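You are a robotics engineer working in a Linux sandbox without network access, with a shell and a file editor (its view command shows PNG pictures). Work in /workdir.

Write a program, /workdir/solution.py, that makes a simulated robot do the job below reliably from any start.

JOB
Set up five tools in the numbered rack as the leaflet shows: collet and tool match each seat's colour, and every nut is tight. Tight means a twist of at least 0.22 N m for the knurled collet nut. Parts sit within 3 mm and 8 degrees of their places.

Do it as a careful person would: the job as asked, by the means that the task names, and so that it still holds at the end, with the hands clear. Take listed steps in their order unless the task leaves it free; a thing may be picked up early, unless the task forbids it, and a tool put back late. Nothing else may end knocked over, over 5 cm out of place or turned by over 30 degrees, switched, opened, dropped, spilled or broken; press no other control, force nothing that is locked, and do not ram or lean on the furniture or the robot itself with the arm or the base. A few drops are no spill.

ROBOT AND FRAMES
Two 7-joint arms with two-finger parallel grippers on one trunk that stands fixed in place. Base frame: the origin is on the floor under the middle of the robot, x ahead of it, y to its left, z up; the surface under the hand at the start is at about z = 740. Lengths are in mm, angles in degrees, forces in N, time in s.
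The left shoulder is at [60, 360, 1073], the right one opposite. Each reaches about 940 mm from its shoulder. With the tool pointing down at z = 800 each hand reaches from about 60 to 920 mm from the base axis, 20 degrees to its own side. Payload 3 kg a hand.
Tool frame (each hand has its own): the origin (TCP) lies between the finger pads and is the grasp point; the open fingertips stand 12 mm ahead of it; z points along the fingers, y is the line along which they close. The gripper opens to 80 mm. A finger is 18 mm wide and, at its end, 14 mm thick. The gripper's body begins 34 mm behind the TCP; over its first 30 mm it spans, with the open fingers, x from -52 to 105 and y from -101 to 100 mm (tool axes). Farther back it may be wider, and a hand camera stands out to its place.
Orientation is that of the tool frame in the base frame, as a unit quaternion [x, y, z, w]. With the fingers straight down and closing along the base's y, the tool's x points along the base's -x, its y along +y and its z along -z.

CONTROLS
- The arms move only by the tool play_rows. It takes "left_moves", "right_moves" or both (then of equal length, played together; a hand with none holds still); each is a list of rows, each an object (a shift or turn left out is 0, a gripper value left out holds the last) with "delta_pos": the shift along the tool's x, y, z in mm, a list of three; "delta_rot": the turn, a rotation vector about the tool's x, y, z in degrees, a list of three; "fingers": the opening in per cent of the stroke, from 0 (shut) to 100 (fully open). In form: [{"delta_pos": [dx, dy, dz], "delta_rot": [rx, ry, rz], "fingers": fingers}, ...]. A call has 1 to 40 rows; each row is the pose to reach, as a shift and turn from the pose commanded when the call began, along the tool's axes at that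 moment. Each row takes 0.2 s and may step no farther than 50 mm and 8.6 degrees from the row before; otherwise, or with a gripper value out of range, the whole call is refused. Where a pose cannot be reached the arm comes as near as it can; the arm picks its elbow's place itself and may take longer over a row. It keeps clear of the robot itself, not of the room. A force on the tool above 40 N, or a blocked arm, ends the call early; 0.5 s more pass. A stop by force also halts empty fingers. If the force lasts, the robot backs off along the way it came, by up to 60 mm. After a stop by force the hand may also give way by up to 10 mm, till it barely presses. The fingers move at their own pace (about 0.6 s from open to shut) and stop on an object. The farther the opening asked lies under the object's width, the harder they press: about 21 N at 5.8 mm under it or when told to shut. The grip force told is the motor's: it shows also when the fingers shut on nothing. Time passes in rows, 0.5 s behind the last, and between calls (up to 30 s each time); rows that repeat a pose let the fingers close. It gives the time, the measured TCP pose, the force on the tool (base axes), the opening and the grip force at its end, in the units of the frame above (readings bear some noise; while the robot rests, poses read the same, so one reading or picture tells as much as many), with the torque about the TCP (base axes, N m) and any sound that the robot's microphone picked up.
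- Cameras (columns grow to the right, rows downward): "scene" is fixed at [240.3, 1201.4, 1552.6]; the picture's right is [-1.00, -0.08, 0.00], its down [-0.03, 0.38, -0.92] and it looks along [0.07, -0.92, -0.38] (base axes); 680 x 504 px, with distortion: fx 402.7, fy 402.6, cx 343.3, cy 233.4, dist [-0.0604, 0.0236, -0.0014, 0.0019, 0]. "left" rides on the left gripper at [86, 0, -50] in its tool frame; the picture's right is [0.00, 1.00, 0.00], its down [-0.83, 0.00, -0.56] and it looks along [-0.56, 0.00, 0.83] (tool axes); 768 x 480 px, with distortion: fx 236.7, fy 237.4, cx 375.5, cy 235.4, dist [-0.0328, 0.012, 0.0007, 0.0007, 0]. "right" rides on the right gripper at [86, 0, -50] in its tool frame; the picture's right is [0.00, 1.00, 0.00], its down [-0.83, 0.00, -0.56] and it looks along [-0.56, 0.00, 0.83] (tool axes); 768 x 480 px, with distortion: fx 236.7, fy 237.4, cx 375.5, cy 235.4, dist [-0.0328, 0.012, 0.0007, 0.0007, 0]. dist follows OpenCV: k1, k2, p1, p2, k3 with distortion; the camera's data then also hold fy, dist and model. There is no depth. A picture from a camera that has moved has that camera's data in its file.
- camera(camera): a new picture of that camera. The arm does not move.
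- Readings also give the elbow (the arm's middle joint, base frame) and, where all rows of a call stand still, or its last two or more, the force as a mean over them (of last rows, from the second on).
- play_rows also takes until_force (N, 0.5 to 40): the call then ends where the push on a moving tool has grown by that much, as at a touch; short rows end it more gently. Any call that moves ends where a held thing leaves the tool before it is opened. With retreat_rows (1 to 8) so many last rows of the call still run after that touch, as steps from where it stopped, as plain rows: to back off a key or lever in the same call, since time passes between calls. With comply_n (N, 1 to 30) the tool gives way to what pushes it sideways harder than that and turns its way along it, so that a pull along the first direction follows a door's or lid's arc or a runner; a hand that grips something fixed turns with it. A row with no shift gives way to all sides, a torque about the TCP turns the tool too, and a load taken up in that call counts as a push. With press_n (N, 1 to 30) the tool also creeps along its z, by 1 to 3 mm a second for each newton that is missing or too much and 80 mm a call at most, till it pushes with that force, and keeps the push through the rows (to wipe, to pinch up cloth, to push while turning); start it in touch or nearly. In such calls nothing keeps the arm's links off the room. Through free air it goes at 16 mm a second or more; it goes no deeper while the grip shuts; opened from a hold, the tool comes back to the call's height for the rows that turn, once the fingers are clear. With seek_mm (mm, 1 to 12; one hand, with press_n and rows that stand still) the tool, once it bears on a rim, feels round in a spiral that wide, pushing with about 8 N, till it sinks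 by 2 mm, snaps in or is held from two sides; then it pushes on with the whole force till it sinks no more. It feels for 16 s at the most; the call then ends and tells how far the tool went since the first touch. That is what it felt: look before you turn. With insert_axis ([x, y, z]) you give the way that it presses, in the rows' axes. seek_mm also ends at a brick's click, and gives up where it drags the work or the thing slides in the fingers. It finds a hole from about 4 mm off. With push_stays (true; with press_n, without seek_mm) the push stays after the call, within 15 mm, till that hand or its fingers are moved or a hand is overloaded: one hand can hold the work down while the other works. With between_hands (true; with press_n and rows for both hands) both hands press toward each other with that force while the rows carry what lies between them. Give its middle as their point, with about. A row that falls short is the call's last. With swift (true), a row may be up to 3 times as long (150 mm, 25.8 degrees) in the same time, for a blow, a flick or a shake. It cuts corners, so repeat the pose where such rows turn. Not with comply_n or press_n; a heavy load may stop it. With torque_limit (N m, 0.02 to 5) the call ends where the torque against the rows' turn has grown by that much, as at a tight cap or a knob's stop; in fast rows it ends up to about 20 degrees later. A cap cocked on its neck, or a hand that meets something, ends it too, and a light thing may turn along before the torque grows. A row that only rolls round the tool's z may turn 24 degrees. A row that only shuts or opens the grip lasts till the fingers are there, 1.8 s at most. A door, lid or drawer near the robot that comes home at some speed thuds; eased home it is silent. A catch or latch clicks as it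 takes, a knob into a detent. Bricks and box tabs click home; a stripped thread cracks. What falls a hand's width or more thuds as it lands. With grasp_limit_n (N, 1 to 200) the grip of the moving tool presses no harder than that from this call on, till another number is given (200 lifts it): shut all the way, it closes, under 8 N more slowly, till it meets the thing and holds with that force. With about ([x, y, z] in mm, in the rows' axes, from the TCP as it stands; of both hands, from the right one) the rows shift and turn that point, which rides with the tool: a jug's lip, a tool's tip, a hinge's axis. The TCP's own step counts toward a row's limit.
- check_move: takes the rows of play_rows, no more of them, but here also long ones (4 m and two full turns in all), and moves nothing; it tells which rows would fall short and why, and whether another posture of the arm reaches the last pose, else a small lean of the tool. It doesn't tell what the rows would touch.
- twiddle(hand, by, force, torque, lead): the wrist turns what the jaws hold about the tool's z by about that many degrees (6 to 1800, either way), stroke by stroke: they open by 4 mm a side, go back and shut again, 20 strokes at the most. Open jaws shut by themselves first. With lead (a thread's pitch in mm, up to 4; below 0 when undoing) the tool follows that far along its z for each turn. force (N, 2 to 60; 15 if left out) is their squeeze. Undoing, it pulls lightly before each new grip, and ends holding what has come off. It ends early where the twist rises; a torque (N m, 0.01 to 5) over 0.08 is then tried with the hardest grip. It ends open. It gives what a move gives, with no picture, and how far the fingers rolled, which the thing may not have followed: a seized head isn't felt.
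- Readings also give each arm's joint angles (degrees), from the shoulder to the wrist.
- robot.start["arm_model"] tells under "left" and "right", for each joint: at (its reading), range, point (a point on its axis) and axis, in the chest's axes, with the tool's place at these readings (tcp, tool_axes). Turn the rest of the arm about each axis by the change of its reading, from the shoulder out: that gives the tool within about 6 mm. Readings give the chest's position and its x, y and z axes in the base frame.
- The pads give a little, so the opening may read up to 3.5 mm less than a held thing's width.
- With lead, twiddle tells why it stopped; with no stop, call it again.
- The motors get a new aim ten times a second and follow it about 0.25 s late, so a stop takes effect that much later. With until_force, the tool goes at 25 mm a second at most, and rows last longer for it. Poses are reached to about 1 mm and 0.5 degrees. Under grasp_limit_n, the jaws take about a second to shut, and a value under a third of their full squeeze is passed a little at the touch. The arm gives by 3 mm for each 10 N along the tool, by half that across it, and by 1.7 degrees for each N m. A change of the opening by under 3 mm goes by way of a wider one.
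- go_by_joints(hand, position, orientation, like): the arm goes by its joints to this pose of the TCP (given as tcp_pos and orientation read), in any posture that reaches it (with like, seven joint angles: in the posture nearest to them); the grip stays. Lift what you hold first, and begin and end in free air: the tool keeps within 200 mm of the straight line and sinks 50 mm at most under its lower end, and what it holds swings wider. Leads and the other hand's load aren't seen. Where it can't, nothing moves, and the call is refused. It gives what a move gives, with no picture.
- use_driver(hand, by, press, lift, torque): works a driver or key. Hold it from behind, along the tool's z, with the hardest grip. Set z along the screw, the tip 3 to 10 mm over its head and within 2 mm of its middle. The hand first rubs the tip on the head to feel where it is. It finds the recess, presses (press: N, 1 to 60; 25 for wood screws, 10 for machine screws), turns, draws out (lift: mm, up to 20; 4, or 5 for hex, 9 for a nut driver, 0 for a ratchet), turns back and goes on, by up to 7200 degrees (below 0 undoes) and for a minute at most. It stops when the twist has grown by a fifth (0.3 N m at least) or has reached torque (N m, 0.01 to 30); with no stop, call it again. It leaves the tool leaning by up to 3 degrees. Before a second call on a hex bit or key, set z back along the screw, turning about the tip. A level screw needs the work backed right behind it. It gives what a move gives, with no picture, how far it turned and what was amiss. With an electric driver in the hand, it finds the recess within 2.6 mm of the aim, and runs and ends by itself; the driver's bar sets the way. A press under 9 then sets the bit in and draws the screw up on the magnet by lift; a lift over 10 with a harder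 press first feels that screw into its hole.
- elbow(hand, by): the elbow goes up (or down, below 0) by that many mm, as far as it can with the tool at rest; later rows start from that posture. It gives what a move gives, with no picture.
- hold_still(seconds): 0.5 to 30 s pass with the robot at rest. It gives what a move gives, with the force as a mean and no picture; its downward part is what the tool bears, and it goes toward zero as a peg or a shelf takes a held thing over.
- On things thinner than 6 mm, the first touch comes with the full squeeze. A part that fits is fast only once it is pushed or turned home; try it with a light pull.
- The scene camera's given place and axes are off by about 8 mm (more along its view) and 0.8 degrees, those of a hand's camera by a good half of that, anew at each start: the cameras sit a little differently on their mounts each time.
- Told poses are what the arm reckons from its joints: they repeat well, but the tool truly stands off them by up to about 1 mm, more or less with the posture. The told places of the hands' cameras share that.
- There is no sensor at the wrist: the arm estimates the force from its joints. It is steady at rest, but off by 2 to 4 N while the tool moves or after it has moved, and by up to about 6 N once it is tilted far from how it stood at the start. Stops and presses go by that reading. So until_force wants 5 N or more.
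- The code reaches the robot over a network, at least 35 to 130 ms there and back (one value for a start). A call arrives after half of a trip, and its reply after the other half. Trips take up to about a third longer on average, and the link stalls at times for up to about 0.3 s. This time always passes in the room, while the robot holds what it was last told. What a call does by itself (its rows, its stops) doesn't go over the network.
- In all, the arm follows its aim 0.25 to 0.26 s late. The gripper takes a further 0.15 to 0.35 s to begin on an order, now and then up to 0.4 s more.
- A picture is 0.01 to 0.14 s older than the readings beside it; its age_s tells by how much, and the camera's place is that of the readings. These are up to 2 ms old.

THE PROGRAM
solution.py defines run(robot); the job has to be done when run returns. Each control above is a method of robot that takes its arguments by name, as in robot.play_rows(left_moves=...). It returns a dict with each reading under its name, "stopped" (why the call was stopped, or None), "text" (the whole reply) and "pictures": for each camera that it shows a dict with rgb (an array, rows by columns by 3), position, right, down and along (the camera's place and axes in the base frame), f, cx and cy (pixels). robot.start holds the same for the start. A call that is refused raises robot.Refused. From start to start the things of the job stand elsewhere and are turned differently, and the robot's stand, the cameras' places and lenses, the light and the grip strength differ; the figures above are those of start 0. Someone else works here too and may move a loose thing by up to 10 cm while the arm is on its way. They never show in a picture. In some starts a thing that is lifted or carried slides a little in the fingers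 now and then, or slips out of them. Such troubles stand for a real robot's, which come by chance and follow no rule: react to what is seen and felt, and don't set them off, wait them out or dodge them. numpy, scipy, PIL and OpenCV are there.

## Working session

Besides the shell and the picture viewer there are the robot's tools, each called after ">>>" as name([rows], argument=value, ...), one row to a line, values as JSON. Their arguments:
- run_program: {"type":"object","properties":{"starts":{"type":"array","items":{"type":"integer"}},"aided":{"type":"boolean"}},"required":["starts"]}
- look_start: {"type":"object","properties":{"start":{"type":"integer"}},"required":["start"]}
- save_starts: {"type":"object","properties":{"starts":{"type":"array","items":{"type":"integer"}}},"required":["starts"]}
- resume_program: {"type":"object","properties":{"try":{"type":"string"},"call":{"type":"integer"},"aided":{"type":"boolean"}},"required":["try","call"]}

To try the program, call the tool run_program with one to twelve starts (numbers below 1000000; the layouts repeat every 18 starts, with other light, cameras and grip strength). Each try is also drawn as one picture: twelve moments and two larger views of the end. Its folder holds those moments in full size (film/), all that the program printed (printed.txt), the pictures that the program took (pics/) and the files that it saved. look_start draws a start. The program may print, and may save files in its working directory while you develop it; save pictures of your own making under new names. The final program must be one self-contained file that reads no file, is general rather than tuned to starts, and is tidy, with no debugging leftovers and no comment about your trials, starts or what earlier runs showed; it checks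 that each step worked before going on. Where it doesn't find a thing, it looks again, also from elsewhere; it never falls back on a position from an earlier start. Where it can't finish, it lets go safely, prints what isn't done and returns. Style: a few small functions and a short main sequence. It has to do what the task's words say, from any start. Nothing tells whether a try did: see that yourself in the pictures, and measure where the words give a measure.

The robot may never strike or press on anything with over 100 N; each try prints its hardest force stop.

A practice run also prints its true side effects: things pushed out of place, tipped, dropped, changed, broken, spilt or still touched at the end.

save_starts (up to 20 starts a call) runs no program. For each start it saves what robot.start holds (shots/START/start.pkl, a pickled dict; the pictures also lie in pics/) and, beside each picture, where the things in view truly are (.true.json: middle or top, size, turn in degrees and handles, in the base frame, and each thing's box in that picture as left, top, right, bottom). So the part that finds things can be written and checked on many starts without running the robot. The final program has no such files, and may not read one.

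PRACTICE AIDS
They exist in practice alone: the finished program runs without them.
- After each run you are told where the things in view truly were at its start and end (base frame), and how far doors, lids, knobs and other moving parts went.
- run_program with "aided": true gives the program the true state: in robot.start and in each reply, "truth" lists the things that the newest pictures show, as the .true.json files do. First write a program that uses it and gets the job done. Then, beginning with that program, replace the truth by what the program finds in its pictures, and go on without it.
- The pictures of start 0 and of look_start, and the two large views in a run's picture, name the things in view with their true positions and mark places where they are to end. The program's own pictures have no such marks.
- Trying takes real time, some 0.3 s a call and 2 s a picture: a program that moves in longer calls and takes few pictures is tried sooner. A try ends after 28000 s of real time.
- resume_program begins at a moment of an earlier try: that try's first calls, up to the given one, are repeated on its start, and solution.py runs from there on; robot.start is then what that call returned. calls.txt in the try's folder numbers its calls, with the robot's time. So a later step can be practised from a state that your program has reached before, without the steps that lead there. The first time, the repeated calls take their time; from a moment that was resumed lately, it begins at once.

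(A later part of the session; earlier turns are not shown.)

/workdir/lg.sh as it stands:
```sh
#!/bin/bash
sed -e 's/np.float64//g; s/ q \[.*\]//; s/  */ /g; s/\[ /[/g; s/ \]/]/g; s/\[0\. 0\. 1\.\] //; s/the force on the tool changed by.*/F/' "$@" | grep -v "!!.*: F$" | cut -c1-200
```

```bash
cd /workdir; cat src/f_arm.py src/g_plan.py
```

```text
# ---------------------------------------------------------------- the arms

class Failed(Exception):
    """A step did not work."""


def box(xs, ys, zs, step):
    """Points on the faces of a box."""
    sides = zip((xs, ys, zs), (step, step, 2 * step))
    points = lattice(*(np.linspace(low, high, (high - low) // gap + 2) for (low, high), gap in sides))
    points[1:-1, 1:-1, 1:-1] = np.nan
    return points[~np.isnan(points[..., 0])]


CAMERA = np.array([86.0, 0, -50])
FINGER = np.vstack([box((-9, 9), (0, 14), (-2, 12), 5), box((-9, 9), (0, 21), (-14, -2), 7), box((-10, 10), (0, 27), (-34, -14), 7)])
PALM = np.vstack([box((-20, 20), (-102, 102), (-103, -34), 8), box((-52, -20), (-16, 16), (-76, -42), 8),
                  box((70, 108), (-16, 16), (-80, -44), 8), box((20, 80), (-16, 16), (-110, -70), 9),
                  box((-30, 30), (40, 96), (-150, -103), 14), *(circle(46 + z / 20, 16) - z * Z for z in range(105, 330, 22))])


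def fingers(gap):
    return [(FINGER + gap / 2 * Y) * [1, side, 1] for side in (1, -1)]


@dataclass
class Pose:
    """The place and the axes of a hand, or many of them."""
    place: np.ndarray
    axes: np.ndarray

    def __add__(self, shift):
        return Pose(self.place + shift, self.axes)

    def __getitem__(self, index):
        return Pose(self.place[index], self.axes[index])

    def at(self, points):
        return self.place[..., None, :] + points @ self.axes.mT

    def outside(self, held):
        return replace(held, middle=self.place + self.axes @ held.middle, axis=self.axes @ held.axis)

    def inside(self, part):
        return replace(part, middle=(part.middle - self.place) @ self.axes, axis=part.axis @ self.axes)

    def angle(self, other):
        return norm(rotvec(self.axes.mT @ other.axes))

    def depth(self, points, relief):
        """How deep points that ride with the hand reach into the things on the bench."""
        points = self.at(points)
        return (relief[Bench.cells(points)] - points[..., 2]).max(-1)


def joined(*poses):
    return Pose(np.vstack([pose.place for pose in poses]), np.vstack([pose.axes.reshape(-1, 3, 3) for pose in poses]))


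def paced(path, step):
    """A path cut into rows of at most a step each; a fast one begins and ends gently."""
    effort = np.maximum(norm(np.diff(path.place, axis=0)) / step, path[1:].angle(path[:-1]) / min(8, step / 2))
    effort = np.r_[0, np.cumsum(effort + 1e-6)]
    count = int(effort[-1]) + (3 if step > 10 else 1)
    rows = np.minimum(np.minimum(np.arange(count), np.arange(count)[::-1]) + 1, 3 if step > 10 else 1)
    times = np.cumsum(rows) / rows.sum() * effort[-1]
    places = np.column_stack([np.interp(times, effort, column) for column in path.place.T])
    return Pose(places, Slerp(effort, Rotation.from_matrix(path.axes))(times).as_matrix())


class Chain:
    """An arm's joints."""

    def __init__(self, start, side):
        model, chest, origin = start["arm_model"][side], np.array(start["chest axes"]), start["chest position"]
        self.zero, (self.low, self.high) = np.array(model["at"]), np.array(model["range"]).T
        self.points, self.axes = model["point"] @ chest + origin, unit(model["axis"] @ chest)
        self.tool = Pose(model["tcp"] @ chest + origin, Rotation.from_matrix((model["tool_axes"] @ chest).T).as_matrix())

    def forward(self, joints):
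        """The hand's poses in many postures, and how each joint shifts and turns it there."""
        spin, shift, points, axes = np.tile(np.eye(3), (len(joints), 1, 1)), 0, [], []
        for point, axis, angles in zip(self.points, self.axes, (joints - self.zero).T):
            points.append(spin @ point + shift)
            axes.append(spin @ axis)
            spin = spin @ turn(axis, angles)
            shift = points[-1] - spin @ point
        poses = Pose(spin @ self.tool.place + shift, spin @ self.tool.axes)
        return poses, np.dstack([np.cross(axes, poses.place - points) / 300, axes]).transpose(1, 2, 0)

    def solve(self, poses):
        """The postures for many poses, and how awkward each is: without end where the pose is out of reach."""
        joints = np.tile([0.0, 10, 0, 110, 0, 60, 0], (len(poses.place), 1))
        joints[:, 0] = np.degrees(np.arctan2(*(poses.place - self.points[0]).T[1::-1]))
        for done in np.linspace(0, 1, 36):
            reached, slopes = self.forward(joints)
            error = np.c_[(poses.place - reached.place) / 300, np.radians(rotvec(poses.axes @ reached.axes.mT))]
            relax = np.radians(joints) * [0, 0, -0.4, 0, -0.1, 0, 0] * (done < 0.7)
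            wanted = error[..., None] - slopes @ relax[..., None]
            change = relax + (slopes.mT @ np.linalg.solve(slopes @ slopes.mT + 2e-3 * np.eye(6), wanted))[..., 0]
            change *= np.eye(7)[6] if done < 0.05 else 0.3 / np.maximum(abs(change).max(1, keepdims=True), 0.3)
            joints += np.degrees(change)
            joints[:, :6] = joints[:, :6].clip(self.low[:6] + 6, self.high[:6] - 6)
        middle = (self.low + self.high) / 2
        joints[:, 6] = (joints[:, 6] - middle[6] + 180) % 360 + middle[6] - 180
        room = np.minimum(self.high - joints, joints - self.low - [0, 0, 0, 30, 0, 0, 0]).min(1)
        cost = (joints[:, 2] / 60) ** 2 + (joints[:, 4] / 90) ** 2 + (1 - room / 20).clip(0)
        return joints, np.where((norm(error) < 3e-3) & (room > 4), cost, np.inf)


class Arm:
    """One arm with its gripper and its camera."""

    def __init__(self, robot, side, bench):
        self.robot, self.side, self.bench = robot, side, bench
        self.sign = 1 if side == "left" else -1
        self.chain = Chain(robot.start, side)
        self.mount, self.gain = np.zeros(6), None
        self.held = None  # the part in the fingers, in the tool frame
        self.other, self.parked = None, False
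        self.read(robot.start)
        self.aim = self.pose

    def read(self, reply):
        place, turned, joints, self.gap = (reply[f"{self.side}_{name}"]
                                           for name in ("tcp_pos", "orientation", "joint angles", "finger_gap"))
        self.pose, self.joints = Pose(np.array(place, float), Rotation.from_quat(turned).as_matrix()), np.array(joints)

    def play(self, rows, aim, **limits):
        """Play rows that lead to an aim. Tells why the hand did not get there, if it did not."""
        reply = self.robot.play_rows(**{f"{self.side}_moves": rows}, **limits)
        self.read(reply)
        stop = reply["stopped"] or next((name for name in reply if "out of reach" in name), "")
        self.aim = self.pose if stop else aim
        if self.held and (self.gap < 1.5 or "left the tool" in stop):
            self.lose()
        return stop

    def lose(self):
        lost, self.held = self.pose.outside(self.held), None
        self.bench.last_seen = lost.middle
        self.follow(self.aim + 10 * Z, 5)
        raise Failed(f"the {lost.shape.name} slipped out of the fingers")

    def follow(self, path, step, gap=None, **limits):
        path = paced(joined(self.aim, path), step)
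        opening = {} if gap is None else {"fingers": gap / 0.8}
        for first in range(0, len(path.place), 40):
            poses, start = path[first:first + 40], self.aim
            shifts, turns = (poses.place - start.place) @ start.axes, rotvec(start.axes.T @ poses.axes)
            rows = [{"delta_pos": s, "delta_rot": t, **opening} for s, t in zip(shifts.tolist(), turns.tolist())]
            if stop := self.play(rows, poses[-1], **limits):
                return stop
        return ""

    def move(self, path, step=25, gap=None):
        """Move through free air; the next move then makes up for what this one was off."""
        if stop := self.follow(path, step, gap):
            raise Failed(stop)
        self.aim = self.pose

    def feel(self, pose, step=2.5, force=6):
        """Move slowly where the hand may meet something. Tells whether it did."""
        return bool(self.follow(pose, step, until_force=force))

    def set_gap(self, gap):
        self.play([{"fingers": gap / 0.8}], self.aim)

    def roll(self, degrees, step, **limits):
        angles = np.linspace(0, degrees, int(abs(degrees) / step) + 2)[1:].tolist()
        aim = Pose(self.aim.place, self.aim.axes @ turn(Z, degrees))
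        return self.play([{"delta_rot": [0, 0, angle]} for angle in angles], aim, **limits)

    def lifts(self, poses, margin, gap=None):
        """How far poses have to rise for the hand and its load to clear everything by a margin."""
        load = [self.held.cloud()[::5]] if self.held else []
        relief = grown(self.bench.relief().clip(TABLE + 40), margin) + margin
        return poses.depth(np.vstack([PALM, *fingers(gap or self.gap), *load]), relief).clip(0)

    def raised(self, pose, lift):
        """A pose lifted, and drawn in as far as the arm's length asks for."""
        poses = joined(*(pose + lift * Z + pull * unit(self.chain.points[0] - pose.place) for pull in range(0, 130, 4)))
        return poses[(self.chain.solve(poses)[1] < np.inf).argmax()]

    def go(self, goal, gap=None):
        """Go up, across and down to a pose, or as near above it as there is ample room."""
        if not self.other.parked and not self.parked_at(goal):
            self.other.park()
        self.parked = False
        if lift := self.lifts(self.aim, 8):
            self.move(self.raised(self.aim, lift + 5), 15)
        above = self.raised(goal, self.lifts(goal, 10, gap))
        joints = self.chain.solve(joined(above))[0][0]
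        near = norm(above.place - self.aim.place) < 130 and above.angle(self.aim) < 40
        path = paced(joined(self.aim, above), 10) if near else self.chain.forward(np.linspace(self.joints, joints, 32)[1:])[0]
        path += ndimage.maximum_filter1d(self.lifts(path, 10 if near else 24, gap), 3)[:, None] * Z
        stop = self.follow(joined(path[:-1], above), 35 if self.held else 48, gap)
        if "out of reach" in stop:
            self.go_by_joints(self.raised(above, 70), joints)
            stop = self.follow(above, 25, gap)
        if stop:
            raise Failed(stop)
        self.aim = self.pose

    def go_by_joints(self, goal, joints):
        self.follow(self.raised(self.aim, 70), 25)
        try:
            self.read(self.robot.go_by_joints(hand=self.side, position=goal.place.tolist(), like=joints.tolist(),
                                              orientation=Rotation.from_matrix(goal.axes).as_quat().tolist()))
        except self.robot.Refused as refusal:
            raise Failed(f"the {self.side} arm finds no way") from refusal
        self.aim = self.pose

    def parked_at(self, pose):
        return norm(pose.place - [330, 520 * self.sign, 1050]) < 1

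    def park(self):
        self.go(Pose(np.array([330.0, 520 * self.sign, 1050]), down()))
        self.parked = True

    def picture(self):
        return self.robot.camera(camera=self.side)["pictures"][self.side]

    def view(self):
        view = View(self.picture(), self.mount, self.gain)
        view.unmask(*(self.pose.at(points) for points in (np.array([[20, 0, -30]]), *fingers(self.gap))))
        return view

    def look_at(self, point, like, height=115, offsets=(-45, 45)):
        """Views down onto a point from places along the tool's y, with the hand turned much like a given pose."""
        axes = np.array([down(yaw, pitch) for yaw in range(0, 360, 15) for pitch in (8, 20, 34)])
        stations = [Pose(point + height * Z + axes @ (offset * Y - CAMERA), axes) for offset in offsets]
        lifts = np.max([self.lifts(poses, 14) for poses in stations], 0)
        stations = [poses + lifts[:, None] * Z for poses in stations]
        costs = stations[0].angle(like) / 30 + lifts / 30 + np.max([self.chain.solve(poses)[1] for poses in stations], 0)
        if costs.min() == np.inf:
            raise Failed(f"the {self.side} hand can't look at {point.round()}")
        views = []
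        for pose in sorted((poses[costs.argmin()] for poses in stations), key=lambda pose: norm(pose.place - self.aim.place)):
            self.go(pose)
            views.append(self.view())
        return views


# ---------------------------------------------------------------- choosing how to take a part

NOSE = 45  # how far from its middle a lying holder is taken


@dataclass
class Grip:
    held: Part  # in the tool frame
    width: float
    cost: float = 0.0


def pinch(shape, height, lean, width, cost=0.0, shallow=False):
    """A grip across a part's axis with the fingers leaning from it; a shallow one keeps them off the bench under it."""
    axis, across = turn(Y, -lean) @ -Z, turn(Y, -lean) @ X * np.sign(lean)
    overhang = shallow * max(0, (FINGER @ across).max() - width / 2 + 2)
    return Grip(Part(shape, overhang * across - height * axis, axis), width, cost + abs(lean) / 30)


def grips(shape):
    """The grips with which a part can be put into its place."""
    if shape is HOLDER:
        return [pinch(shape, NOSE, lean, 24.5) for lean in range(-90, 1, 10)]
    tool = shape in TOOLS.values()
    bite, width = (7.5, 33) if shape is NUT else (26, 2 * shape.radii.max()) if tool else (10, 18.4)
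    return ([pinch(shape, shape.half - bite + (FINGER @ turn(Y, -lean) @ Z).max(), lean, width, abs(lean - 1) / 30)
             for lean in range(-40, 51, 10)]
            + [pinch(shape, 16, side * lean, width, 3, True) for side in (1, -1) for lean in (60, 70, 80, 90) if tool])


def spare_grips(shape):
    """Further grips, with which a part can be taken to a better spot."""
    if shape is HOLDER:
        rims = [turn(X, roll) @ turn(Z, half_turn) for roll in (-14, -7, 0, 7, 14) for half_turn in (0, 180)]
        return ([Grip(Part(shape, axes @ [0, -15.5, 29], axes @ Y), 18, 3 + 10 * abs(axes[2, 1])) for axes in rims]
                + [pinch(shape, 14, side * lean, 45.5) for side in (1, -1) for lean in range(60, 121, 15)])
    return [pinch(shape, 3, side * lean, 2 * shape.radii.max(), 1, True) for side in (1, -1) for lean in range(45, 136, 15)]


def hand_poses(held, part):
    """The poses of the hand, spun round a part's axis, in which what it holds is where the part is."""
    level = np.cross(part.axis, Z) + 1e-4 * Y
    axes = frames(part.axis, level).T @ turn(Z, np.arange(0, 360, 10)) @ frames(held.axis, Y + 1e-4 * X)
    return Pose(part.middle - axes @ held.middle, axes)


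def crowding(poses, gap, reliefs):
    """The cost of how near the hand comes to other things: without end where it would touch them."""
    costs = np.where((abs(poses.axes[:, 2, 1]) < 0.3) & (poses.axes[:, 2, 2] < 0.1), 6 * abs(poses.axes[:, 2, 1]), np.inf)
    hand, close = np.vstack([PALM, *fingers(gap)]), costs < np.inf
    for relief, cost in zip(reliefs, (0.5, 1.0, 2.0, np.inf)):
        close[close] = poses[close].depth(hand, relief) > 0
        costs[close] += cost
    return costs


def best_poses(arms, ways, parts):
    """For each arm and grip, the cost and the pose of the best way to have the hand at one of some parts."""
    relief = arms[0].bench.relief(without=parts)
    reliefs = [grown(relief, margin) + np.where(relief > TABLE, rise, min(rise, 1.5))
               for margin, rise in ((12, 3), (6, 3), (4, 2), (2, 1))]
    options = [joined(*(hand_poses(grip.held, part) for part in parts)) for grip in ways]
    tight = np.concatenate([crowding(poses, grip.width + 11, reliefs) for grip, poses in zip(ways, options)])
    poses, found = joined(*options)[tight < np.inf], []
    for arm in arms:
        costs = tight.copy()
        if len(poses.place):
            reach = np.maximum(*(arm.chain.solve(poses + lift * Z)[1] for lift in (0, 60)))
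            costs[tight < np.inf] += reach + poses.angle(arm.pose) / (90 if len(arms) == 1 else 600)
        found += [(row.min(), poses[row.argmin()]) for row, poses in zip(costs.reshape(len(ways), -1), options)]
    return found


@dataclass
class Plan:
    cost: float
    arm: Arm
    part: Part
    grip: Grip
    pose: Pose


def best_plan(arms, parts, ways, goals):
    """The best way to take one of some parts to one of some goals, if there is any."""
    puts = best_poses(arms, ways, goals)
    plans = [Plan(grip.cost + take + put + 0.3 * arm.parked, arm, part, grip, pose) for part in parts
             for (arm, grip), (take, pose), (put, _) in zip(itertools.product(arms, ways), best_poses(arms, ways, [part]), puts)]
    return min((plan for plan in plans if plan.cost < np.inf), key=lambda plan: plan.cost, default=None)


def free_places(bench, shape, tilt, without=()):
    """Ways to put a part down at a tilt on a free spot that both hands reach."""
    room = ndimage.distance_transform_edt(bench.relief(without) <= TABLE) * Bench.CELL
    merit = room.clip(0, 60 + shape.half) - norm(Bench.GRID - [430, 0, TABLE]) / 6
    spot = Bench.GRID[np.unravel_index(merit.argmax(), merit.shape)]
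    axes = circle(np.sin(np.radians(tilt)), 8 if tilt else 1) + np.cos(np.radians(tilt)) * Z
    return [Part(shape, spot + shape.depth(axis) * Z, axis) for axis in axes]


def way_out(part, bench):
    """The least shift along the bench after which nothing is right above a part."""
    shifts = np.vstack([circle(distance, 24) for distance in range(0, 90, 4)])
    cloud = part.cloud()[::4] + shifts[:, None] + 20 * Z
    return shifts[(grown(bench.solid, 4)[Bench.cells(cloud)] < cloud[..., 2]).all(1).argmax()]
```

```bash
cd /workdir; cat src/h_look.py src/i_job.py
```

```text
# ---------------------------------------------------------------- looking round

SHAPES = [HOLDER, NUT, *COLLETS.values(), *TOOLS.values()]
SURE = 0.42  # the least likeness of a part that is really there


def shoot(arm, stations):
    """Pictures from stations: the camera's place, and the hand's yaw and pitch."""
    pictures = []
    for eye, yaw, pitch in stations:
        axes = down(yaw * arm.sign, pitch)
        arm.go(Pose(eye - axes @ CAMERA, axes), gap=80)
        pictures.append(arm.picture())
    return pictures


def sweep(arm, shift=0):
    """Pictures of an arm's half of the bench."""
    places = [(450, 150), (450, 370), (450, 590), (740, 590), (740, 370), (740, 150)]
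    stations = [(np.array([x, y * arm.sign, 1040]) + shift, -80, 15) for x, y in places]
    return shoot(arm, stations + [(np.array([600, 300 * arm.sign, 1040]) + shift, 0, 10)])


def survey(arms, bench):
    """Find the rack, tune the cameras on it and map the bench. Tells the colours of the seats."""
    pictures = {arm: sweep(arm) for arm in arms}
    for shift in (-70 * Z, 60 * X, None):
        views = [View(picture, arm.mount, colour_gain(pictures[arm])) for arm in arms for picture in pictures[arm]]
        score, rack = find_rack(views)
        print("rack", score, rack)  # DEV
        if score > 1:
            break
        if shift is None:
            raise Failed("the rack is not to be seen")
        pictures = {arm: pictures[arm] + sweep(arm, shift) for arm in arms}
    colours, racks, views = read_labels(views, rack), [], []
    for arm in arms[::-1]:
        near = rack.at(np.array([-33, arm.sign * 80, 0]))
        stations = [([0, 0, 220], -80, 10), ([-100, 0, 160], 0, 0), ([50, 0, 180], 0, 30), ([0, 0, 220], 70, 10)]
        arm.gain = colour_gain(pictures[arm])
        pictures[arm] += shoot(arm, [(near + offset, yaw, pitch) for offset, yaw, pitch in stations])
        own = [View(picture, arm.mount, arm.gain) for picture in pictures[arm]]
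        rack = find_rack(own[-4:])[1]
        colours = read_labels(own[-4:], rack)
        arm.mount, rack = calibrate(own, rack, colours)
        print("calibrated", arm.side, arm.mount, rack, colours, calibrate.info)  # DEV
        racks, views = racks + [rack], views + own
    bench.note_fixtures(views, Fixture(np.mean([rack.top for rack in racks], 0), np.mean([rack.yaw for rack in racks])))
    print("fixtures", bench.info)  # DEV
    note_parts(bench, views, SHAPES, bench.area(), fallen=False)
    bench.note_clutter(views)
    return colours


def note_parts(bench, views, shapes, area, fallen):
    """Replace what is known of some kinds of loose parts in an area by what the views show there."""
    found = [part for part in bench.loose
             if part.shape not in shapes or not all((area[0] < part.middle[:2]) & (part.middle[:2] < area[1]))]
    for shape in shapes:
        if shape in TOOLS.values():
            found += search(shape, views, bench, around(bench.stand.top, 130), TABLE + 4, (0,))
        if fallen or shape is HOLDER:
            levels = (TABLE, bench.stand.top[2], RACK_TOP) if fallen else (TABLE,)
            found += [part for level in levels for part in search(shape, views, bench, area, level, shape.rests)]
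        if shape is not HOLDER and 0 in shape.rests:
            found += [replace(part, score=part.score + 0.03) for part in search(shape, views, bench, area, TABLE, (0,))]
    found = distinct([part for part in found if part.score > SURE and not bench.rules_out(part)])
    bench.loose = [part for shape in SHAPES for part in [part for part in found if part.shape is shape][:bench.lacks(shape)]]
    for part in bench.loose:
        bench.clutter[norm(Bench.GRID[..., :2] - part.middle[:2]) < part.shape.half + 22] = TABLE
    print("parts", *(f"\n   {p.shape.name} {p.middle} {p.axis} {p.score:.2f} {p in bench.loose}" for p in found if p.shape in shapes))  # DEV


def around(point, reach):
    return point[:2] - reach, point[:2] + reach


def hunt(arms, bench, shape):
    """Look for missing parts of a kind: near where one was last seen, or else all over the bench."""
    spot, bench.last_seen = bench.last_seen, None
    if spot is None:
        shift = RANDOM.uniform([-50, -60, -60], [20, 60, 0])
        views, area = [View(picture, arm.mount, arm.gain) for arm in arms for picture in sweep(arm, shift)], bench.area()
    else:
        arm = min(arms, key=lambda arm: norm(arm.chain.points[0] - spot))
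        middle = np.r_[spot[:2].clip([400, -560], [700, 560]), 1000]
        stations = [([-70, 0, 0], 0, 8), ([70, 0, 0], 0, 25), ([30, -60, 0], -70, 15), ([30, 60, 0], -70, 15)]
        pictures = shoot(arm, [(middle + offset, yaw, pitch) for offset, yaw, pitch in stations])
        views, area = [View(picture, arm.mount, arm.gain) for picture in pictures], around(spot, 170)
    note_parts(bench, views, [shape], area, fallen=True)


def inspect(arm, part, like):
    """Look closely at a loose part; tells where it is."""
    bench, tall = arm.bench, part.shape is HOLDER
    views = arm.look_at(part.at(part.shape.mark[1]), like, 150 if tall else 125)
    seen = refit(part, bench.best_views(views, part.at(part.shape.mark[1])) or views)
    print(f"inspect {part.shape.name} {seen.middle} {seen.axis} {seen.score:.2f} moved {seen.middle - part.middle}", TRUE(arm, seen))  # DEV
    bench.loose.remove(part)
    if seen.score < SURE:
        bench.last_seen = part.middle
        bench.mirages.append(part)
        raise Failed(f"the {part.shape.name} is not where it was seen")
    bench.loose.append(seen)
    return seen


def check_hold(arm):
    """Look at how a holder has swung in the fingers. Tells whether that differs from what was known."""
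    held, pose, view = arm.held, arm.pose, arm.view()
    if held.shape is not HOLDER:
        print(f"hold {held.shape.name} 0 gap {arm.gap}", TRUE(arm, pose.outside(held)))  # DEV
        return False
    axes = (turn(Y, np.arange(-12, 97, 2)) @ -Z)[:, None]
    middles = lattice(*([-4, -2, 0, 2], [0], [-2, 0, 2, 4, 6])).reshape(-1, 3) - NOSE * axes
    middles, axes = middles.reshape(-1, 3), np.broadcast_to(axes, middles.shape).reshape(-1, 3)
    scores = likeness(HOLDER, [view], pose.at(middles), axes @ pose.axes.T)
    weights = (scores - scores.max() + 0.03).clip(0) * (axes @ axes[scores.argmax()] > 0.99)
    arm.held = Part(HOLDER, weights @ middles / weights.sum(), unit(weights @ axes))
    print(f"hold holder {scores.max():.2f} lean {LEAN(held):.1f} {LEAN(arm.held):.1f} {arm.held.at(NOSE)} gap {arm.gap}", TRUE(arm, pose.outside(arm.held)))  # DEV
    return norm(arm.held.at(-HOLDER.half) - held.at(-HOLDER.half)) > 4


def slot_twist(view, holder, rack):
    """How far a holder that stands in a seat has its slots turned from the seat's keys."""
    twists = np.arange(-90, 90, 0.5)
    strips = lattice([-11.5, -10, 10, 11.5, -7, -5.5, -2, 2, 5.5, 7], np.r_[-20.5:-17:1, 17.5:21:1], [24.5])[:, :, 0]
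    points = holder.middle + strips @ turn(Z, rack.yaw + twists).mT[:, None]
    light = sample(view.log, view.pixels(points)).mean((2, 3))
    contrast = ndimage.gaussian_filter1d(light[:, 4:].mean(1) - light[:, :4].mean(1), 4, mode="wrap")
    print("slot", twists[contrast.argmax()], contrast.max())  # DEV
    return twists[contrast.argmax()]


def rise(arm, part):
    """How far above its place a part is, as the hand that has just left it sees it."""
    seen = centred(part, [arm.view()], np.arange(-6, 25, 0.5)[:, None] * Z)
    print(f"rise {part.shape.name} {seen.middle[2] - part.middle[2]:.1f} {seen.score:.2f}", TRUE(arm, part))  # DEV
    return seen.middle[2] - part.middle[2] if seen.score > 0.3 else np.inf


# ---------------------------------------------------------------- handling the parts

ON_KEYS, ON_THREAD = 7.0, 4.0  # how far above its place a holder or a nut rests before it is turned


def upward(pose):
    """The way up that keeps a part midway between the fingers."""
    return unit(Z - pose.axes[2, 1] * pose.axes[:, 1])


def take(plan):
    """Grip a part and lift it clear."""
    arm, part, pose, bench = plan.arm, plan.part, plan.pose, plan.arm.bench
    arm.go(pose + 40 * upward(pose), gap=plan.grip.width + 11)
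    arm.move(pose + max(arm.aim.place[2] - pose.place[2] - 25, 30) * upward(pose), 12)
    if arm.feel(pose, 5, 8) and norm(arm.pose.place - pose.place) > 3:
        arm.move(pose + 40 * upward(pose), 12)
        raise Failed(f"the hand met something on its way to the {part.shape.name}")
    arm.set_gap(0)
    print(f"take {part.shape.name} {arm.side} width {plan.grip.width} gap {arm.gap} lean {LEAN(plan.grip.held):.0f} cost {plan.cost:.1f} off {(arm.pose.place - pose.place) @ pose.axes} q {arm.joints}")  # DEV
    if not -4.5 - 5 * (plan.grip.width > 40) < arm.gap - plan.grip.width < 3:
        let_go(arm, plan.grip.width)
        raise Failed(f"the fingers did not get hold of the {part.shape.name}")
    arm.picture(); print("ref", TRUE(arm, part))  # DEV
    bench.loose.remove(part)
    arm.held = replace(plan.grip.held, middle=plan.grip.held.middle + (pose.place - arm.pose.place) @ pose.axes * [1, 0, 1])
    if part.axis[2] < 0.5 and (shift := way_out(part, bench)).any():
        arm.feel(joined(pose + 4 * Z, pose + 4 * Z + shift), 5, 15)
    arm.feel(arm.aim + 18 * Z, 5, 20)
    if plan.grip.width == 24.5:
        rear_up(arm)
    else:
        arm.move(arm.raised(arm.aim, 40), 15)


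def rear_up(arm):
    """Lift a holder by its nose, swinging it about its far end till the hand stands straight above it."""
    start, end = arm.aim, arm.aim.outside(arm.held).at(-HOLDER.half)
    pitch = np.degrees(np.arcsin(start.axes[2, 0]))
    swings = turn(start.axes[:, 1], np.linspace(0, -max(pitch, 0), 6))
    arc = Pose(end + swings @ (start.place - end), swings @ start.axes)
    arm.move(joined(arc, arm.raised(arc[-1], 70)), 15)


def let_go(arm, width=0):
    arm.held = None
    arm.set_gap(max(arm.gap, width) + 11)
    arm.move(arm.raised(arm.aim + 25 * upward(arm.aim), 20), 12)


def placing(arm, goals):
    """The best pose of the hand for putting what it holds at one of some goals."""
    cost, pose = best_poses([arm], [Grip(arm.held, arm.gap)], [replace(goal, middle=goal.middle + 2 * Z) for goal in goals])[0]
    if cost == np.inf:
        raise Failed(f"the {arm.held.shape.name} can't be put there as it lies in the fingers")
    return pose + -2 * Z


def put_down(arm, goals):
    pose = placing(arm, goals)
    arm.go(pose + 20 * Z)
    arm.feel(pose + 12 * Z, 5, 10)
    arm.feel(pose)
    arm.bench.loose.append(pose.outside(arm.held))
    let_go(arm)


def fetch(arms, bench, goal):
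    """Pick up a part for a goal, by way of a better spot if need be. Tells which arm holds it."""
    shape = goal.shape
    for _ in range(4):
        parts = [part for part in bench.loose if part.shape is shape]
        if bench.last_seen is not None or not parts:
            hunt(arms, bench, shape)
            continue
        for ways, goals in routes(arms, bench, goal):
            if plan := best_plan(arms, parts, ways, goals):
                break
        else:
            bench.last_seen = parts[0].middle
            raise Failed(f"no hand can get at the {shape.name}")
        seen = inspect(plan.arm, plan.part, plan.pose)
        if plan := best_plan([plan.arm], [seen], ways, goals):
            take(plan)
            if goal in goals:
                return plan.arm
            put_down(plan.arm, goals)
    raise Failed(f"no {shape.name} could be picked up")


def routes(arms, bench, goal):
    """Grips and goals for a part: its own place first, then spots from which it can be taken there, then any."""
    shape = goal.shape
    yield grips(shape), [goal]
    ways = spare_grips(shape) + grips(shape) * (shape is not HOLDER)
    places = free_places(bench, shape, 90 if shape is HOLDER else min(shape.rests))
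    costs = [plan.cost if (plan := best_plan(arms, [place], grips(shape), [goal])) else np.inf for place in places]
    yield ways, [place for place, cost in zip(places, costs) if cost <= min(costs) + 1]
    yield ways, free_places(bench, shape, 90)


def insert(arm, goal, depth, target=None):
    """Lower the part in the hand to its goal, into or over a target that it meets a depth above it."""
    for reach in (1, 2, 4):
        pose = placing(arm, [goal])
        if target:
            seen = refit(target, arm.look_at(target.at(target.shape.half), pose), 3)
            print(f"target {seen.shape.name} {seen.middle} {seen.score:.2f} moved {seen.middle - target.middle}", TRUE(arm, seen))  # DEV
            if seen.score > 0.3:
                target.middle, goal = seen.middle, replace(goal, middle=np.r_[seen.middle[:2], goal.middle[2]])
        for _ in range(3):
            pose = placing(arm, [goal])
            arm.go(pose + (depth + 14) * Z)
            if not check_hold(arm):
                break
        nudges = lattice(range(-reach, reach + 1), [0] if reach == 1 else [-0.9, 0, 0.9], [0]).reshape(-1, 3)
        for nudge in sorted(nudges, key=norm) @ frames(Z, pose.axes[:, 0] + pose.axes[:, 2] / 50) * (5 if goal.shape is HOLDER else 1.3):
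            arm.move(pose + nudge + (depth + 8) * Z, 10)
            met = arm.feel(pose + nudge, 4 if depth > 40 else 2.5, 9 if goal.shape is HOLDER else 6)
            print(f"insert {goal.shape.name} met {met} nudge {nudge} off {arm.pose.place - pose.place} q {arm.joints}")  # DEV
            if arm.pose.place[2] - pose.place[2] < 8:
                return let_go(arm)
            arm.move(pose + nudge + (depth + 10) * Z, 10)
    raise Failed(f"the {goal.shape.name} does not go in")


def turn_onto_keys(arms, holder):
    """Turn a holder that stands on its seat's keys till its slots take them."""
    grip = pinch(HOLDER, 52, 0, 24.5)
    standing, rack = replace(holder, middle=holder.middle + ON_KEYS * Z), arms[0].bench.rack
    for nudge in np.vstack([np.zeros((2, 3)), circle(1.0, 4)]):
        arm, pose = overhead(arms, standing.at(52), 0)
        view = arm.look_at(standing.at(61), pose, 105, (0,))[0]
        seen = refit(standing, [view], 3)
        print(f"on keys {seen.middle - standing.middle} {seen.score:.2f}", TRUE(arm, seen))  # DEV
        if seen.score < 0.3:
            raise Failed("the holder is not in its seat")
        twist = slot_twist(view, seen, rack)
        start = Pose(seen.at(52), turn(Z, twist / 2) @ pose.axes)
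        end = Pose(pose.place + nudge, turn(Z, -twist / 2) @ pose.axes)
        arm.go(start + 30 * Z, gap=grip.width + 14)
        arm.feel(start, 5, 8)
        arm.set_gap(0)
        arm.follow(joined(start + 4 * Z, end + 4 * Z), 12)
        met = arm.feel(end + -(ON_KEYS + 1) * Z, 2, 9)
        print(f"turned gap {arm.gap} met {met} off {arm.pose.place - end.place}")  # DEV
        let_go(arm, grip.width)
        if rise(arm, holder) < 3:
            return
    raise Failed("the holder does not drop onto the keys")


def overhead(arms, point, wrist):
    """The arm that best reaches a point from straight above, and its pose there with the wrist joint at an angle."""
    poses = joined(*(Pose(point, down(yaw)) for yaw in range(0, 360, 5)))
    arm = min(arms, key=lambda arm: max(norm(arm.chain.points[0] - point), 760) + 10 * arm.parked)
    return arm, poses[abs(arm.chain.solve(poses)[0][:, 6] - wrist).argmin()]


def tighten(arms, nut):
    """Screw a nut down in strokes of the wrist till it holds against the hardest twist that the fingers can give."""
    arm, pose = overhead(arms, nut.at(NUT.half + 7.8), 95)
    arm.go(pose + 50 * Z, gap=46)
    arm.move(pose + 22 * Z, 12)
    arm.feel(pose, 4)
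    holds = 0
    for stroke in range(14):
        arm.set_gap(0)
        if not 29 < arm.gap < 37:
            break
        before = arm.joints[6]
        stop = arm.roll(280, 12, torque_limit=0.25 if stroke < 9 else 0.18)
        turned = before - arm.joints[6]
        print(f"stroke gap {arm.gap} turned {turned:.0f} off {arm.pose.place - pose.place} {stop and stop[:70]}")  # DEV
        holds = holds + 1 if stop and (turned < 70 or not holds) else 0
        if holds == 2:
            arm.roll(45, 4)
            break
        arm.set_gap(46)
        arm.roll(arm.joints[6] - before, 23)
        arm.move(Pose(pose.place, frames(-Z, arm.aim.axes[:, 0]).T), 10)
    let_go(arm, 35)
    if holds < 2 or rise(arm, nut) > 3:
        raise Failed("the nut does not come tight")


# ---------------------------------------------------------------- the steps of the leaflet

def place_of(shape, seat):
    above_rack = -5 if shape is HOLDER else 58 if shape is NUT else 50 if shape in COLLETS.values() else 71.5
    return Part(shape, seat + above_rack * Z, Z)


def fit_holder(arms, bench, seat, colour):
    holder = place_of(HOLDER, seat)
    if not bench.stack(seat):
        goal = replace(holder, middle=holder.middle + ON_KEYS * Z)
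        arm = fetch(arms, bench, goal)
        check_hold(arm)
        insert(arm, goal, 66)
        bench.seated.append(holder)
    turn_onto_keys(arms, holder)


def drop_in(arms, bench, part, depth):
    goal = replace(part, middle=part.middle + 2.5 * Z)
    arm = fetch(arms, bench, goal)
    target = bench.stack(part.middle)[-1]
    insert(arm, goal, depth - 2.5, target)
    part.middle[:2] = target.middle[:2]
    if rise(arm, part) > 3:
        bench.last_seen = part.middle
        raise Failed(f"the {part.shape.name} is not home")
    bench.seated.append(part)


def fit_collet(arms, bench, seat, colour):
    drop_in(arms, bench, place_of(COLLETS[colour], seat), 22)


def fit_tool(arms, bench, seat, colour):
    drop_in(arms, bench, place_of(TOOLS[colour], seat), 32)


def fit_nut(arms, bench, seat, colour):
    collet, *above = bench.stack(seat)[1:]
    if above[-1].shape is not NUT:
        goal = place_of(NUT, seat + (ON_THREAD + 0.5) * Z)
        insert(fetch(arms, bench, goal), goal, 58, collet)
        bench.seated.append(place_of(NUT, np.r_[collet.middle[:2], seat[2]]))
    tighten(arms, bench.stack(seat)[-1])


def empty_hands(arms, bench):
    """Put down on a free spot whatever a hand still holds."""
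    for arm, tilt in itertools.product(arms, (0, 90, 60, 30)):
        if arm.held and (tilt or arm.held.shape.half < 20):
            with contextlib.suppress(Failed):
                put_down(arm, free_places(bench, arm.held.shape, tilt))


def persist(step, arms, bench, seat, colour):
    """Try a step till it has worked."""
    for tries_left in range(2, -1, -1):
        try:
            CHECKPOINT(step, arms, bench, seat, colour)  # DEV
            return step(arms, bench, seat, colour)
        except Failed as failure:
            print(f"{colour} seat: {failure}")
            empty_hands(arms, bench)
            if not tries_left:
                raise


def run(robot):
    bench = Bench()
    arms = left, right = Arm(robot, "left", bench), Arm(robot, "right", bench)
    left.other, right.other = right, left
    try:
        colours = survey(arms, bench)
        for step in (fit_holder, fit_collet, fit_tool, fit_nut):
            for seat, colour in reversed(list(zip(bench.rack.at(SEATS), colours))):
                persist(step, arms, bench, seat, colour)
        print("All five tools are set up and their nuts are tight.")
    except Failed as failure:
        print(f"Not done: {failure}. Still to fit:", ", ".join(f"{bench.lacks(s)} x {s.name}" for s in SHAPES if bench.lacks(s)))
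    for arm in arms:
        with contextlib.suppress(Failed):
            arm.park()
```

```bash
cd /workdir; ls runs | tail -8; ./lg.sh runs/020_start18/log.txt | awk '/== fit_collet red/{p=1} p' | head -70
```

```text
017_start9
018_start1
019_start18
019_start21
019_start29
020_start18
020_start21
020_start26
== fit_collet red call 349 t 577 real 637
[351] [353] [355] [357] [359] [361] [363] [366] [368] [370] [372] [374] [376] [378] parts 
 red collet [587.48 319.54 821.53] [1. 0.01 -0.] 0.53 True
[381] [383] inspect red collet [587.27 314.72 821.47] [1. 0.05 0.] 0.52 moved [-0.21 -4.82 -0.07] | far
red seat: no hand can get at the red collet

== fit_collet red call 383 t 627 real 690
[385] [387] [389] [391] parts 
 red collet [612.32 318.72 821.69] [-1. -0.02 -0.03] 0.47 True
red seat: no hand can get at the red collet

== fit_collet red call 391 t 641 real 702
[393] [395] [397] [399] parts 
 red collet [613.28 318.61 820.76] [-0.99 -0.07 0.1] 0.46 True
red seat: no hand can get at the red collet
Not done: no hand can get at the red collet. Still to fit: 5 x nut, 1 x red collet, 1 x red tool, 1 x yellow tool, 1 x green tool, 1 x blue tool, 1 x white tool
end t 658 real 718 cpu 72
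```

```bash
cd /workdir; ./lg.sh runs/020_start21/log.txt | awk '/== fit_nut white/{p=1} p' | cut -c1-170 | head -130
```

```text
== fit_nut white call 667 t 989 real 1093
[669] [671] inspect nut [782.74 -433.11 752.] 0.74 moved [0.71 -0.61 0.] | far
take nut right width 33 gap 32.8 lean 0 cost 0.7 off [0.09 -0.17 0.1]
[676] ref | far
[680] [682] target white collet [578.51 -199.89 862.] 0.52 moved [-0.26 -0.79 0.] | err [-1.5 -0.9 0.] tilt 0
[684] hold nut 0 gap 32.8 | far
insert nut met True nudge [0. 0. 0.] off [0.4 0.19 3.3]
stroke gap 32.2 turned -18 off [0.09 0.79 -0.5] right hand out of reach, approached as far as the arm can
 !! [695] play_rows {'right hand out of reach, approached as far as the arm can': 'row 1 (row 1: joint 2, 7 at its end (1 is at the shoulder); short by 1.0 mm and 17.0 de
stroke gap 32.2 turned 0 off [-0.51 -0.41 0.1] right hand out of reach, approached as far as the arm can
 !! [699] play_rows {'right hand out of reach, approached as far as the arm can': 'row 1 (row 1: joint 2, 7 at its end (1 is at the shoulder); short by 0.0 mm and 4.0 deg
[702] rise nut 1.8 0.61 | far

== fit_nut blue call 702 t 1048 real 1143
[704] [706] inspect nut [716.08 -213.77 752.] 0.75 moved [0.48 0.54 0.] | err [0.1 -0.8 0.] tilt 0
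take nut right width 33 gap 32.8 lean 0 cost 1.5 off [-0.48 0.5 0.4]
[712] ref | err [-0.9 0.2 0.] tilt 0
[716] [718] target blue collet [578.65 -124.89 862.] 0.60 moved [0.04 -0.02 0.] | err [-0.4 -0.9 0.] tilt 0
[720] hold nut 0 gap 32.8 | far
insert nut met False nudge [0. 0. 0.] off [0.51 0.15 -0.1]
stroke gap 32.2 turned -46 off [-0.25 -2.11 0.] right hand out of reach, approached as far as the arm can
 !! [731] play_rows {'right hand out of reach, approached as far as the arm can': 'row 1 (row 1: joint 2, 7 at its end (1 is at the shoulder); short by 0.0 mm and 23.0 de
stroke gap 32.2 turned 0 off [-0.25 -0.91 -0.7] right hand out of reach, approached as far as the arm can
 !! [735] play_rows {'right hand out of reach, approached as far as the arm can': 'row 1 (row 1: joint 2, 7 at its end (1 is at the shoulder); short by 1.0 mm and 4.0 deg
[738] rise nut 2.6 0.67 | far

== fit_nut green call 738 t 1115 real 1198
[740] [742] inspect nut [698.65 -446.9 752.] 0.79 moved [0.41 0.12 0.] | far
take nut right width 33 gap 32.8 lean 0 cost 1.0 off [0.29 -0.1 0.2]
[747] ref | far
 !! [749] play_rows {'stopped': 'stopped in row 1 (right hand): the held thing left the tool; the commanded pose is now the'}
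green seat: the nut slipped out of the fingers

== fit_nut green call 749 t 1132 real 1211
[752] [754] [756] [758] parts 
 nut [699.12 -447.53 752.] 0.81 True 
 nut [489.77 -431.7 752.] 0.77 True 
 nut [406.35 -227.41 752.] 0.73 True 
 nut [757.18 -355.35 776.27] [-0.99 0.02 -0.17] 0.44 False 
 nut [752.9 -309.44 775.52] [-0.99 0.16 0.04] 0.44 False 
 nut [711.78 -356.73 776.54] [-0.98 -0.14 0.14] 0.43 False
[760] [762] inspect nut [699.47 -446.62 752.] 0.78 moved [0.34 0.91 0.] | far
take nut right width 33 gap 32.2 lean 0 cost 0.7 off [0.01 0.39 0.1]
[767] ref | far
[771] [773] target green collet [578.89 -50.07 862.] 0.54 moved [0.15 0.19 0.] | err [-0.1 -0.1 0.] tilt 0
[775] hold nut 0 gap 32.2 | far
insert nut met True nudge [0. 0. 0.] off [-0.09 0.28 0.4]
stroke gap 32.2 turned -64 off [-0.09 -2.73 0.5] right hand out of reach, approached as far as the arm can
 !! [786] play_rows {'right hand out of reach, approached as far as the arm can': 'row 1 (row 1: joint 7 at its end (1 is at the shoulder); short by 1.0 mm and 21.0 degre
stroke gap 32.2 turned 0 off [-0.29 -0.43 0.4] right hand out of reach, approached as far as the arm can
 !! [790] play_rows {'right hand out of reach, approached as far as the arm can': 'row 1 (row 1: joint 7 at its end (1 is at the shoulder); short by 0.0 mm and 4.0 degree
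[793] rise nut 2.7 0.57 | far

== fit_nut yellow call 793 t 1201 real 1273
[795] [797] inspect nut [489.72 -431.98 752.] 0.78 moved [-0.05 -0.28 0.] | err [-0.3 -1. 0.] tilt 0
take nut right width 33 gap 0.0 lean 0 cost 1.0 off [-0.32 -0.02 -0.3]
yellow seat: the fingers did not get hold of the nut

== fit_nut yellow call 803 t 1219 real 1284
[805] [807] inspect nut [483.59 -425.92 752.] 0.08 moved [-6.13 6.06 0.] | err [44.6 -12.9 0.] tilt 0
yellow seat: the nut is not where it was seen

== fit_nut yellow call 807 t 1222 real 1289
[809] [811] [813] [815] parts 
 nut [438.99 -413.17 752.] 0.76 True 
 nut [406.35 -227.41 752.] 0.73 True
[817] [819] inspect nut [438.99 -412.66 752.] 0.80 moved [-0.01 0.51 0.] | err [-0. 0.3 0.] tilt 0
take nut right width 33 gap 32.8 lean 0 cost 1.0 off [0.1 0.5 -0.6]
[824] ref | err [1. -0.7 0.] tilt 0
[828] [830] target yellow collet [578.97 22.98 862.] 0.58 moved [-0.01 0.07 0.] | err [-0. -1. 0.] tilt 0
[832] hold nut 0 gap 32.8 | err [-0.3 0.2 0.3] tilt 1
insert nut met False nudge [0. 0. 0.] off [0.42 0.47 0.2]
stroke gap 32.5 turned -60 off [0.13 0.72 0.] right hand out of reach, approached as far as the arm can
 !! [843] play_rows {'right hand out of reach, approached as far as the arm can': 'row 1 (row 1: joint 7 at its end (1 is at the shoulder); short by 0.0 mm and 20.0 degre
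stroke gap 32.5 turned 0 off [-0.67 -0.58 0.3] right hand out of reach, approached as far as the arm can
 !! [847] play_rows {'right hand out of reach, approached as far as the arm can': 'row 1 (row 1: joint 7 at its end (1 is at the shoulder); short by 0.0 mm and 4.0 degree
[850] rise nut 3.2 0.67 | err [-1. -1. -4.] tilt 0
yellow seat: the nut does not come tight
Not done: the nut does not come tight. Still to fit: 1 x nut
end t 1294 real 1355 cpu 93
```

```bash
cd /workdir; sed -n '684,702p' runs/020_start21/calls.txt | cut -c1-400
```

```text
684 1014.6 s camera
685 1015.5 s play_rows
686 1019.8 s play_rows
687 1021.5 s play_rows
688 1023.4 s play_rows
689 1031.1 s play_rows
690 1032.7 s play_rows
691 1034.5 s play_rows
692 1036.2 s play_rows
693 1039.1 s play_rows
694 1040.1 s play_rows
695 1041.1 s play_rows
696 1041.9 s play_rows
697 1043.6 s play_rows
698 1044.4 s play_rows
699 1045.2 s play_rows
700 1046.5 s play_rows
701 1048.3 s play_rows
702 1048.4 s camera
```

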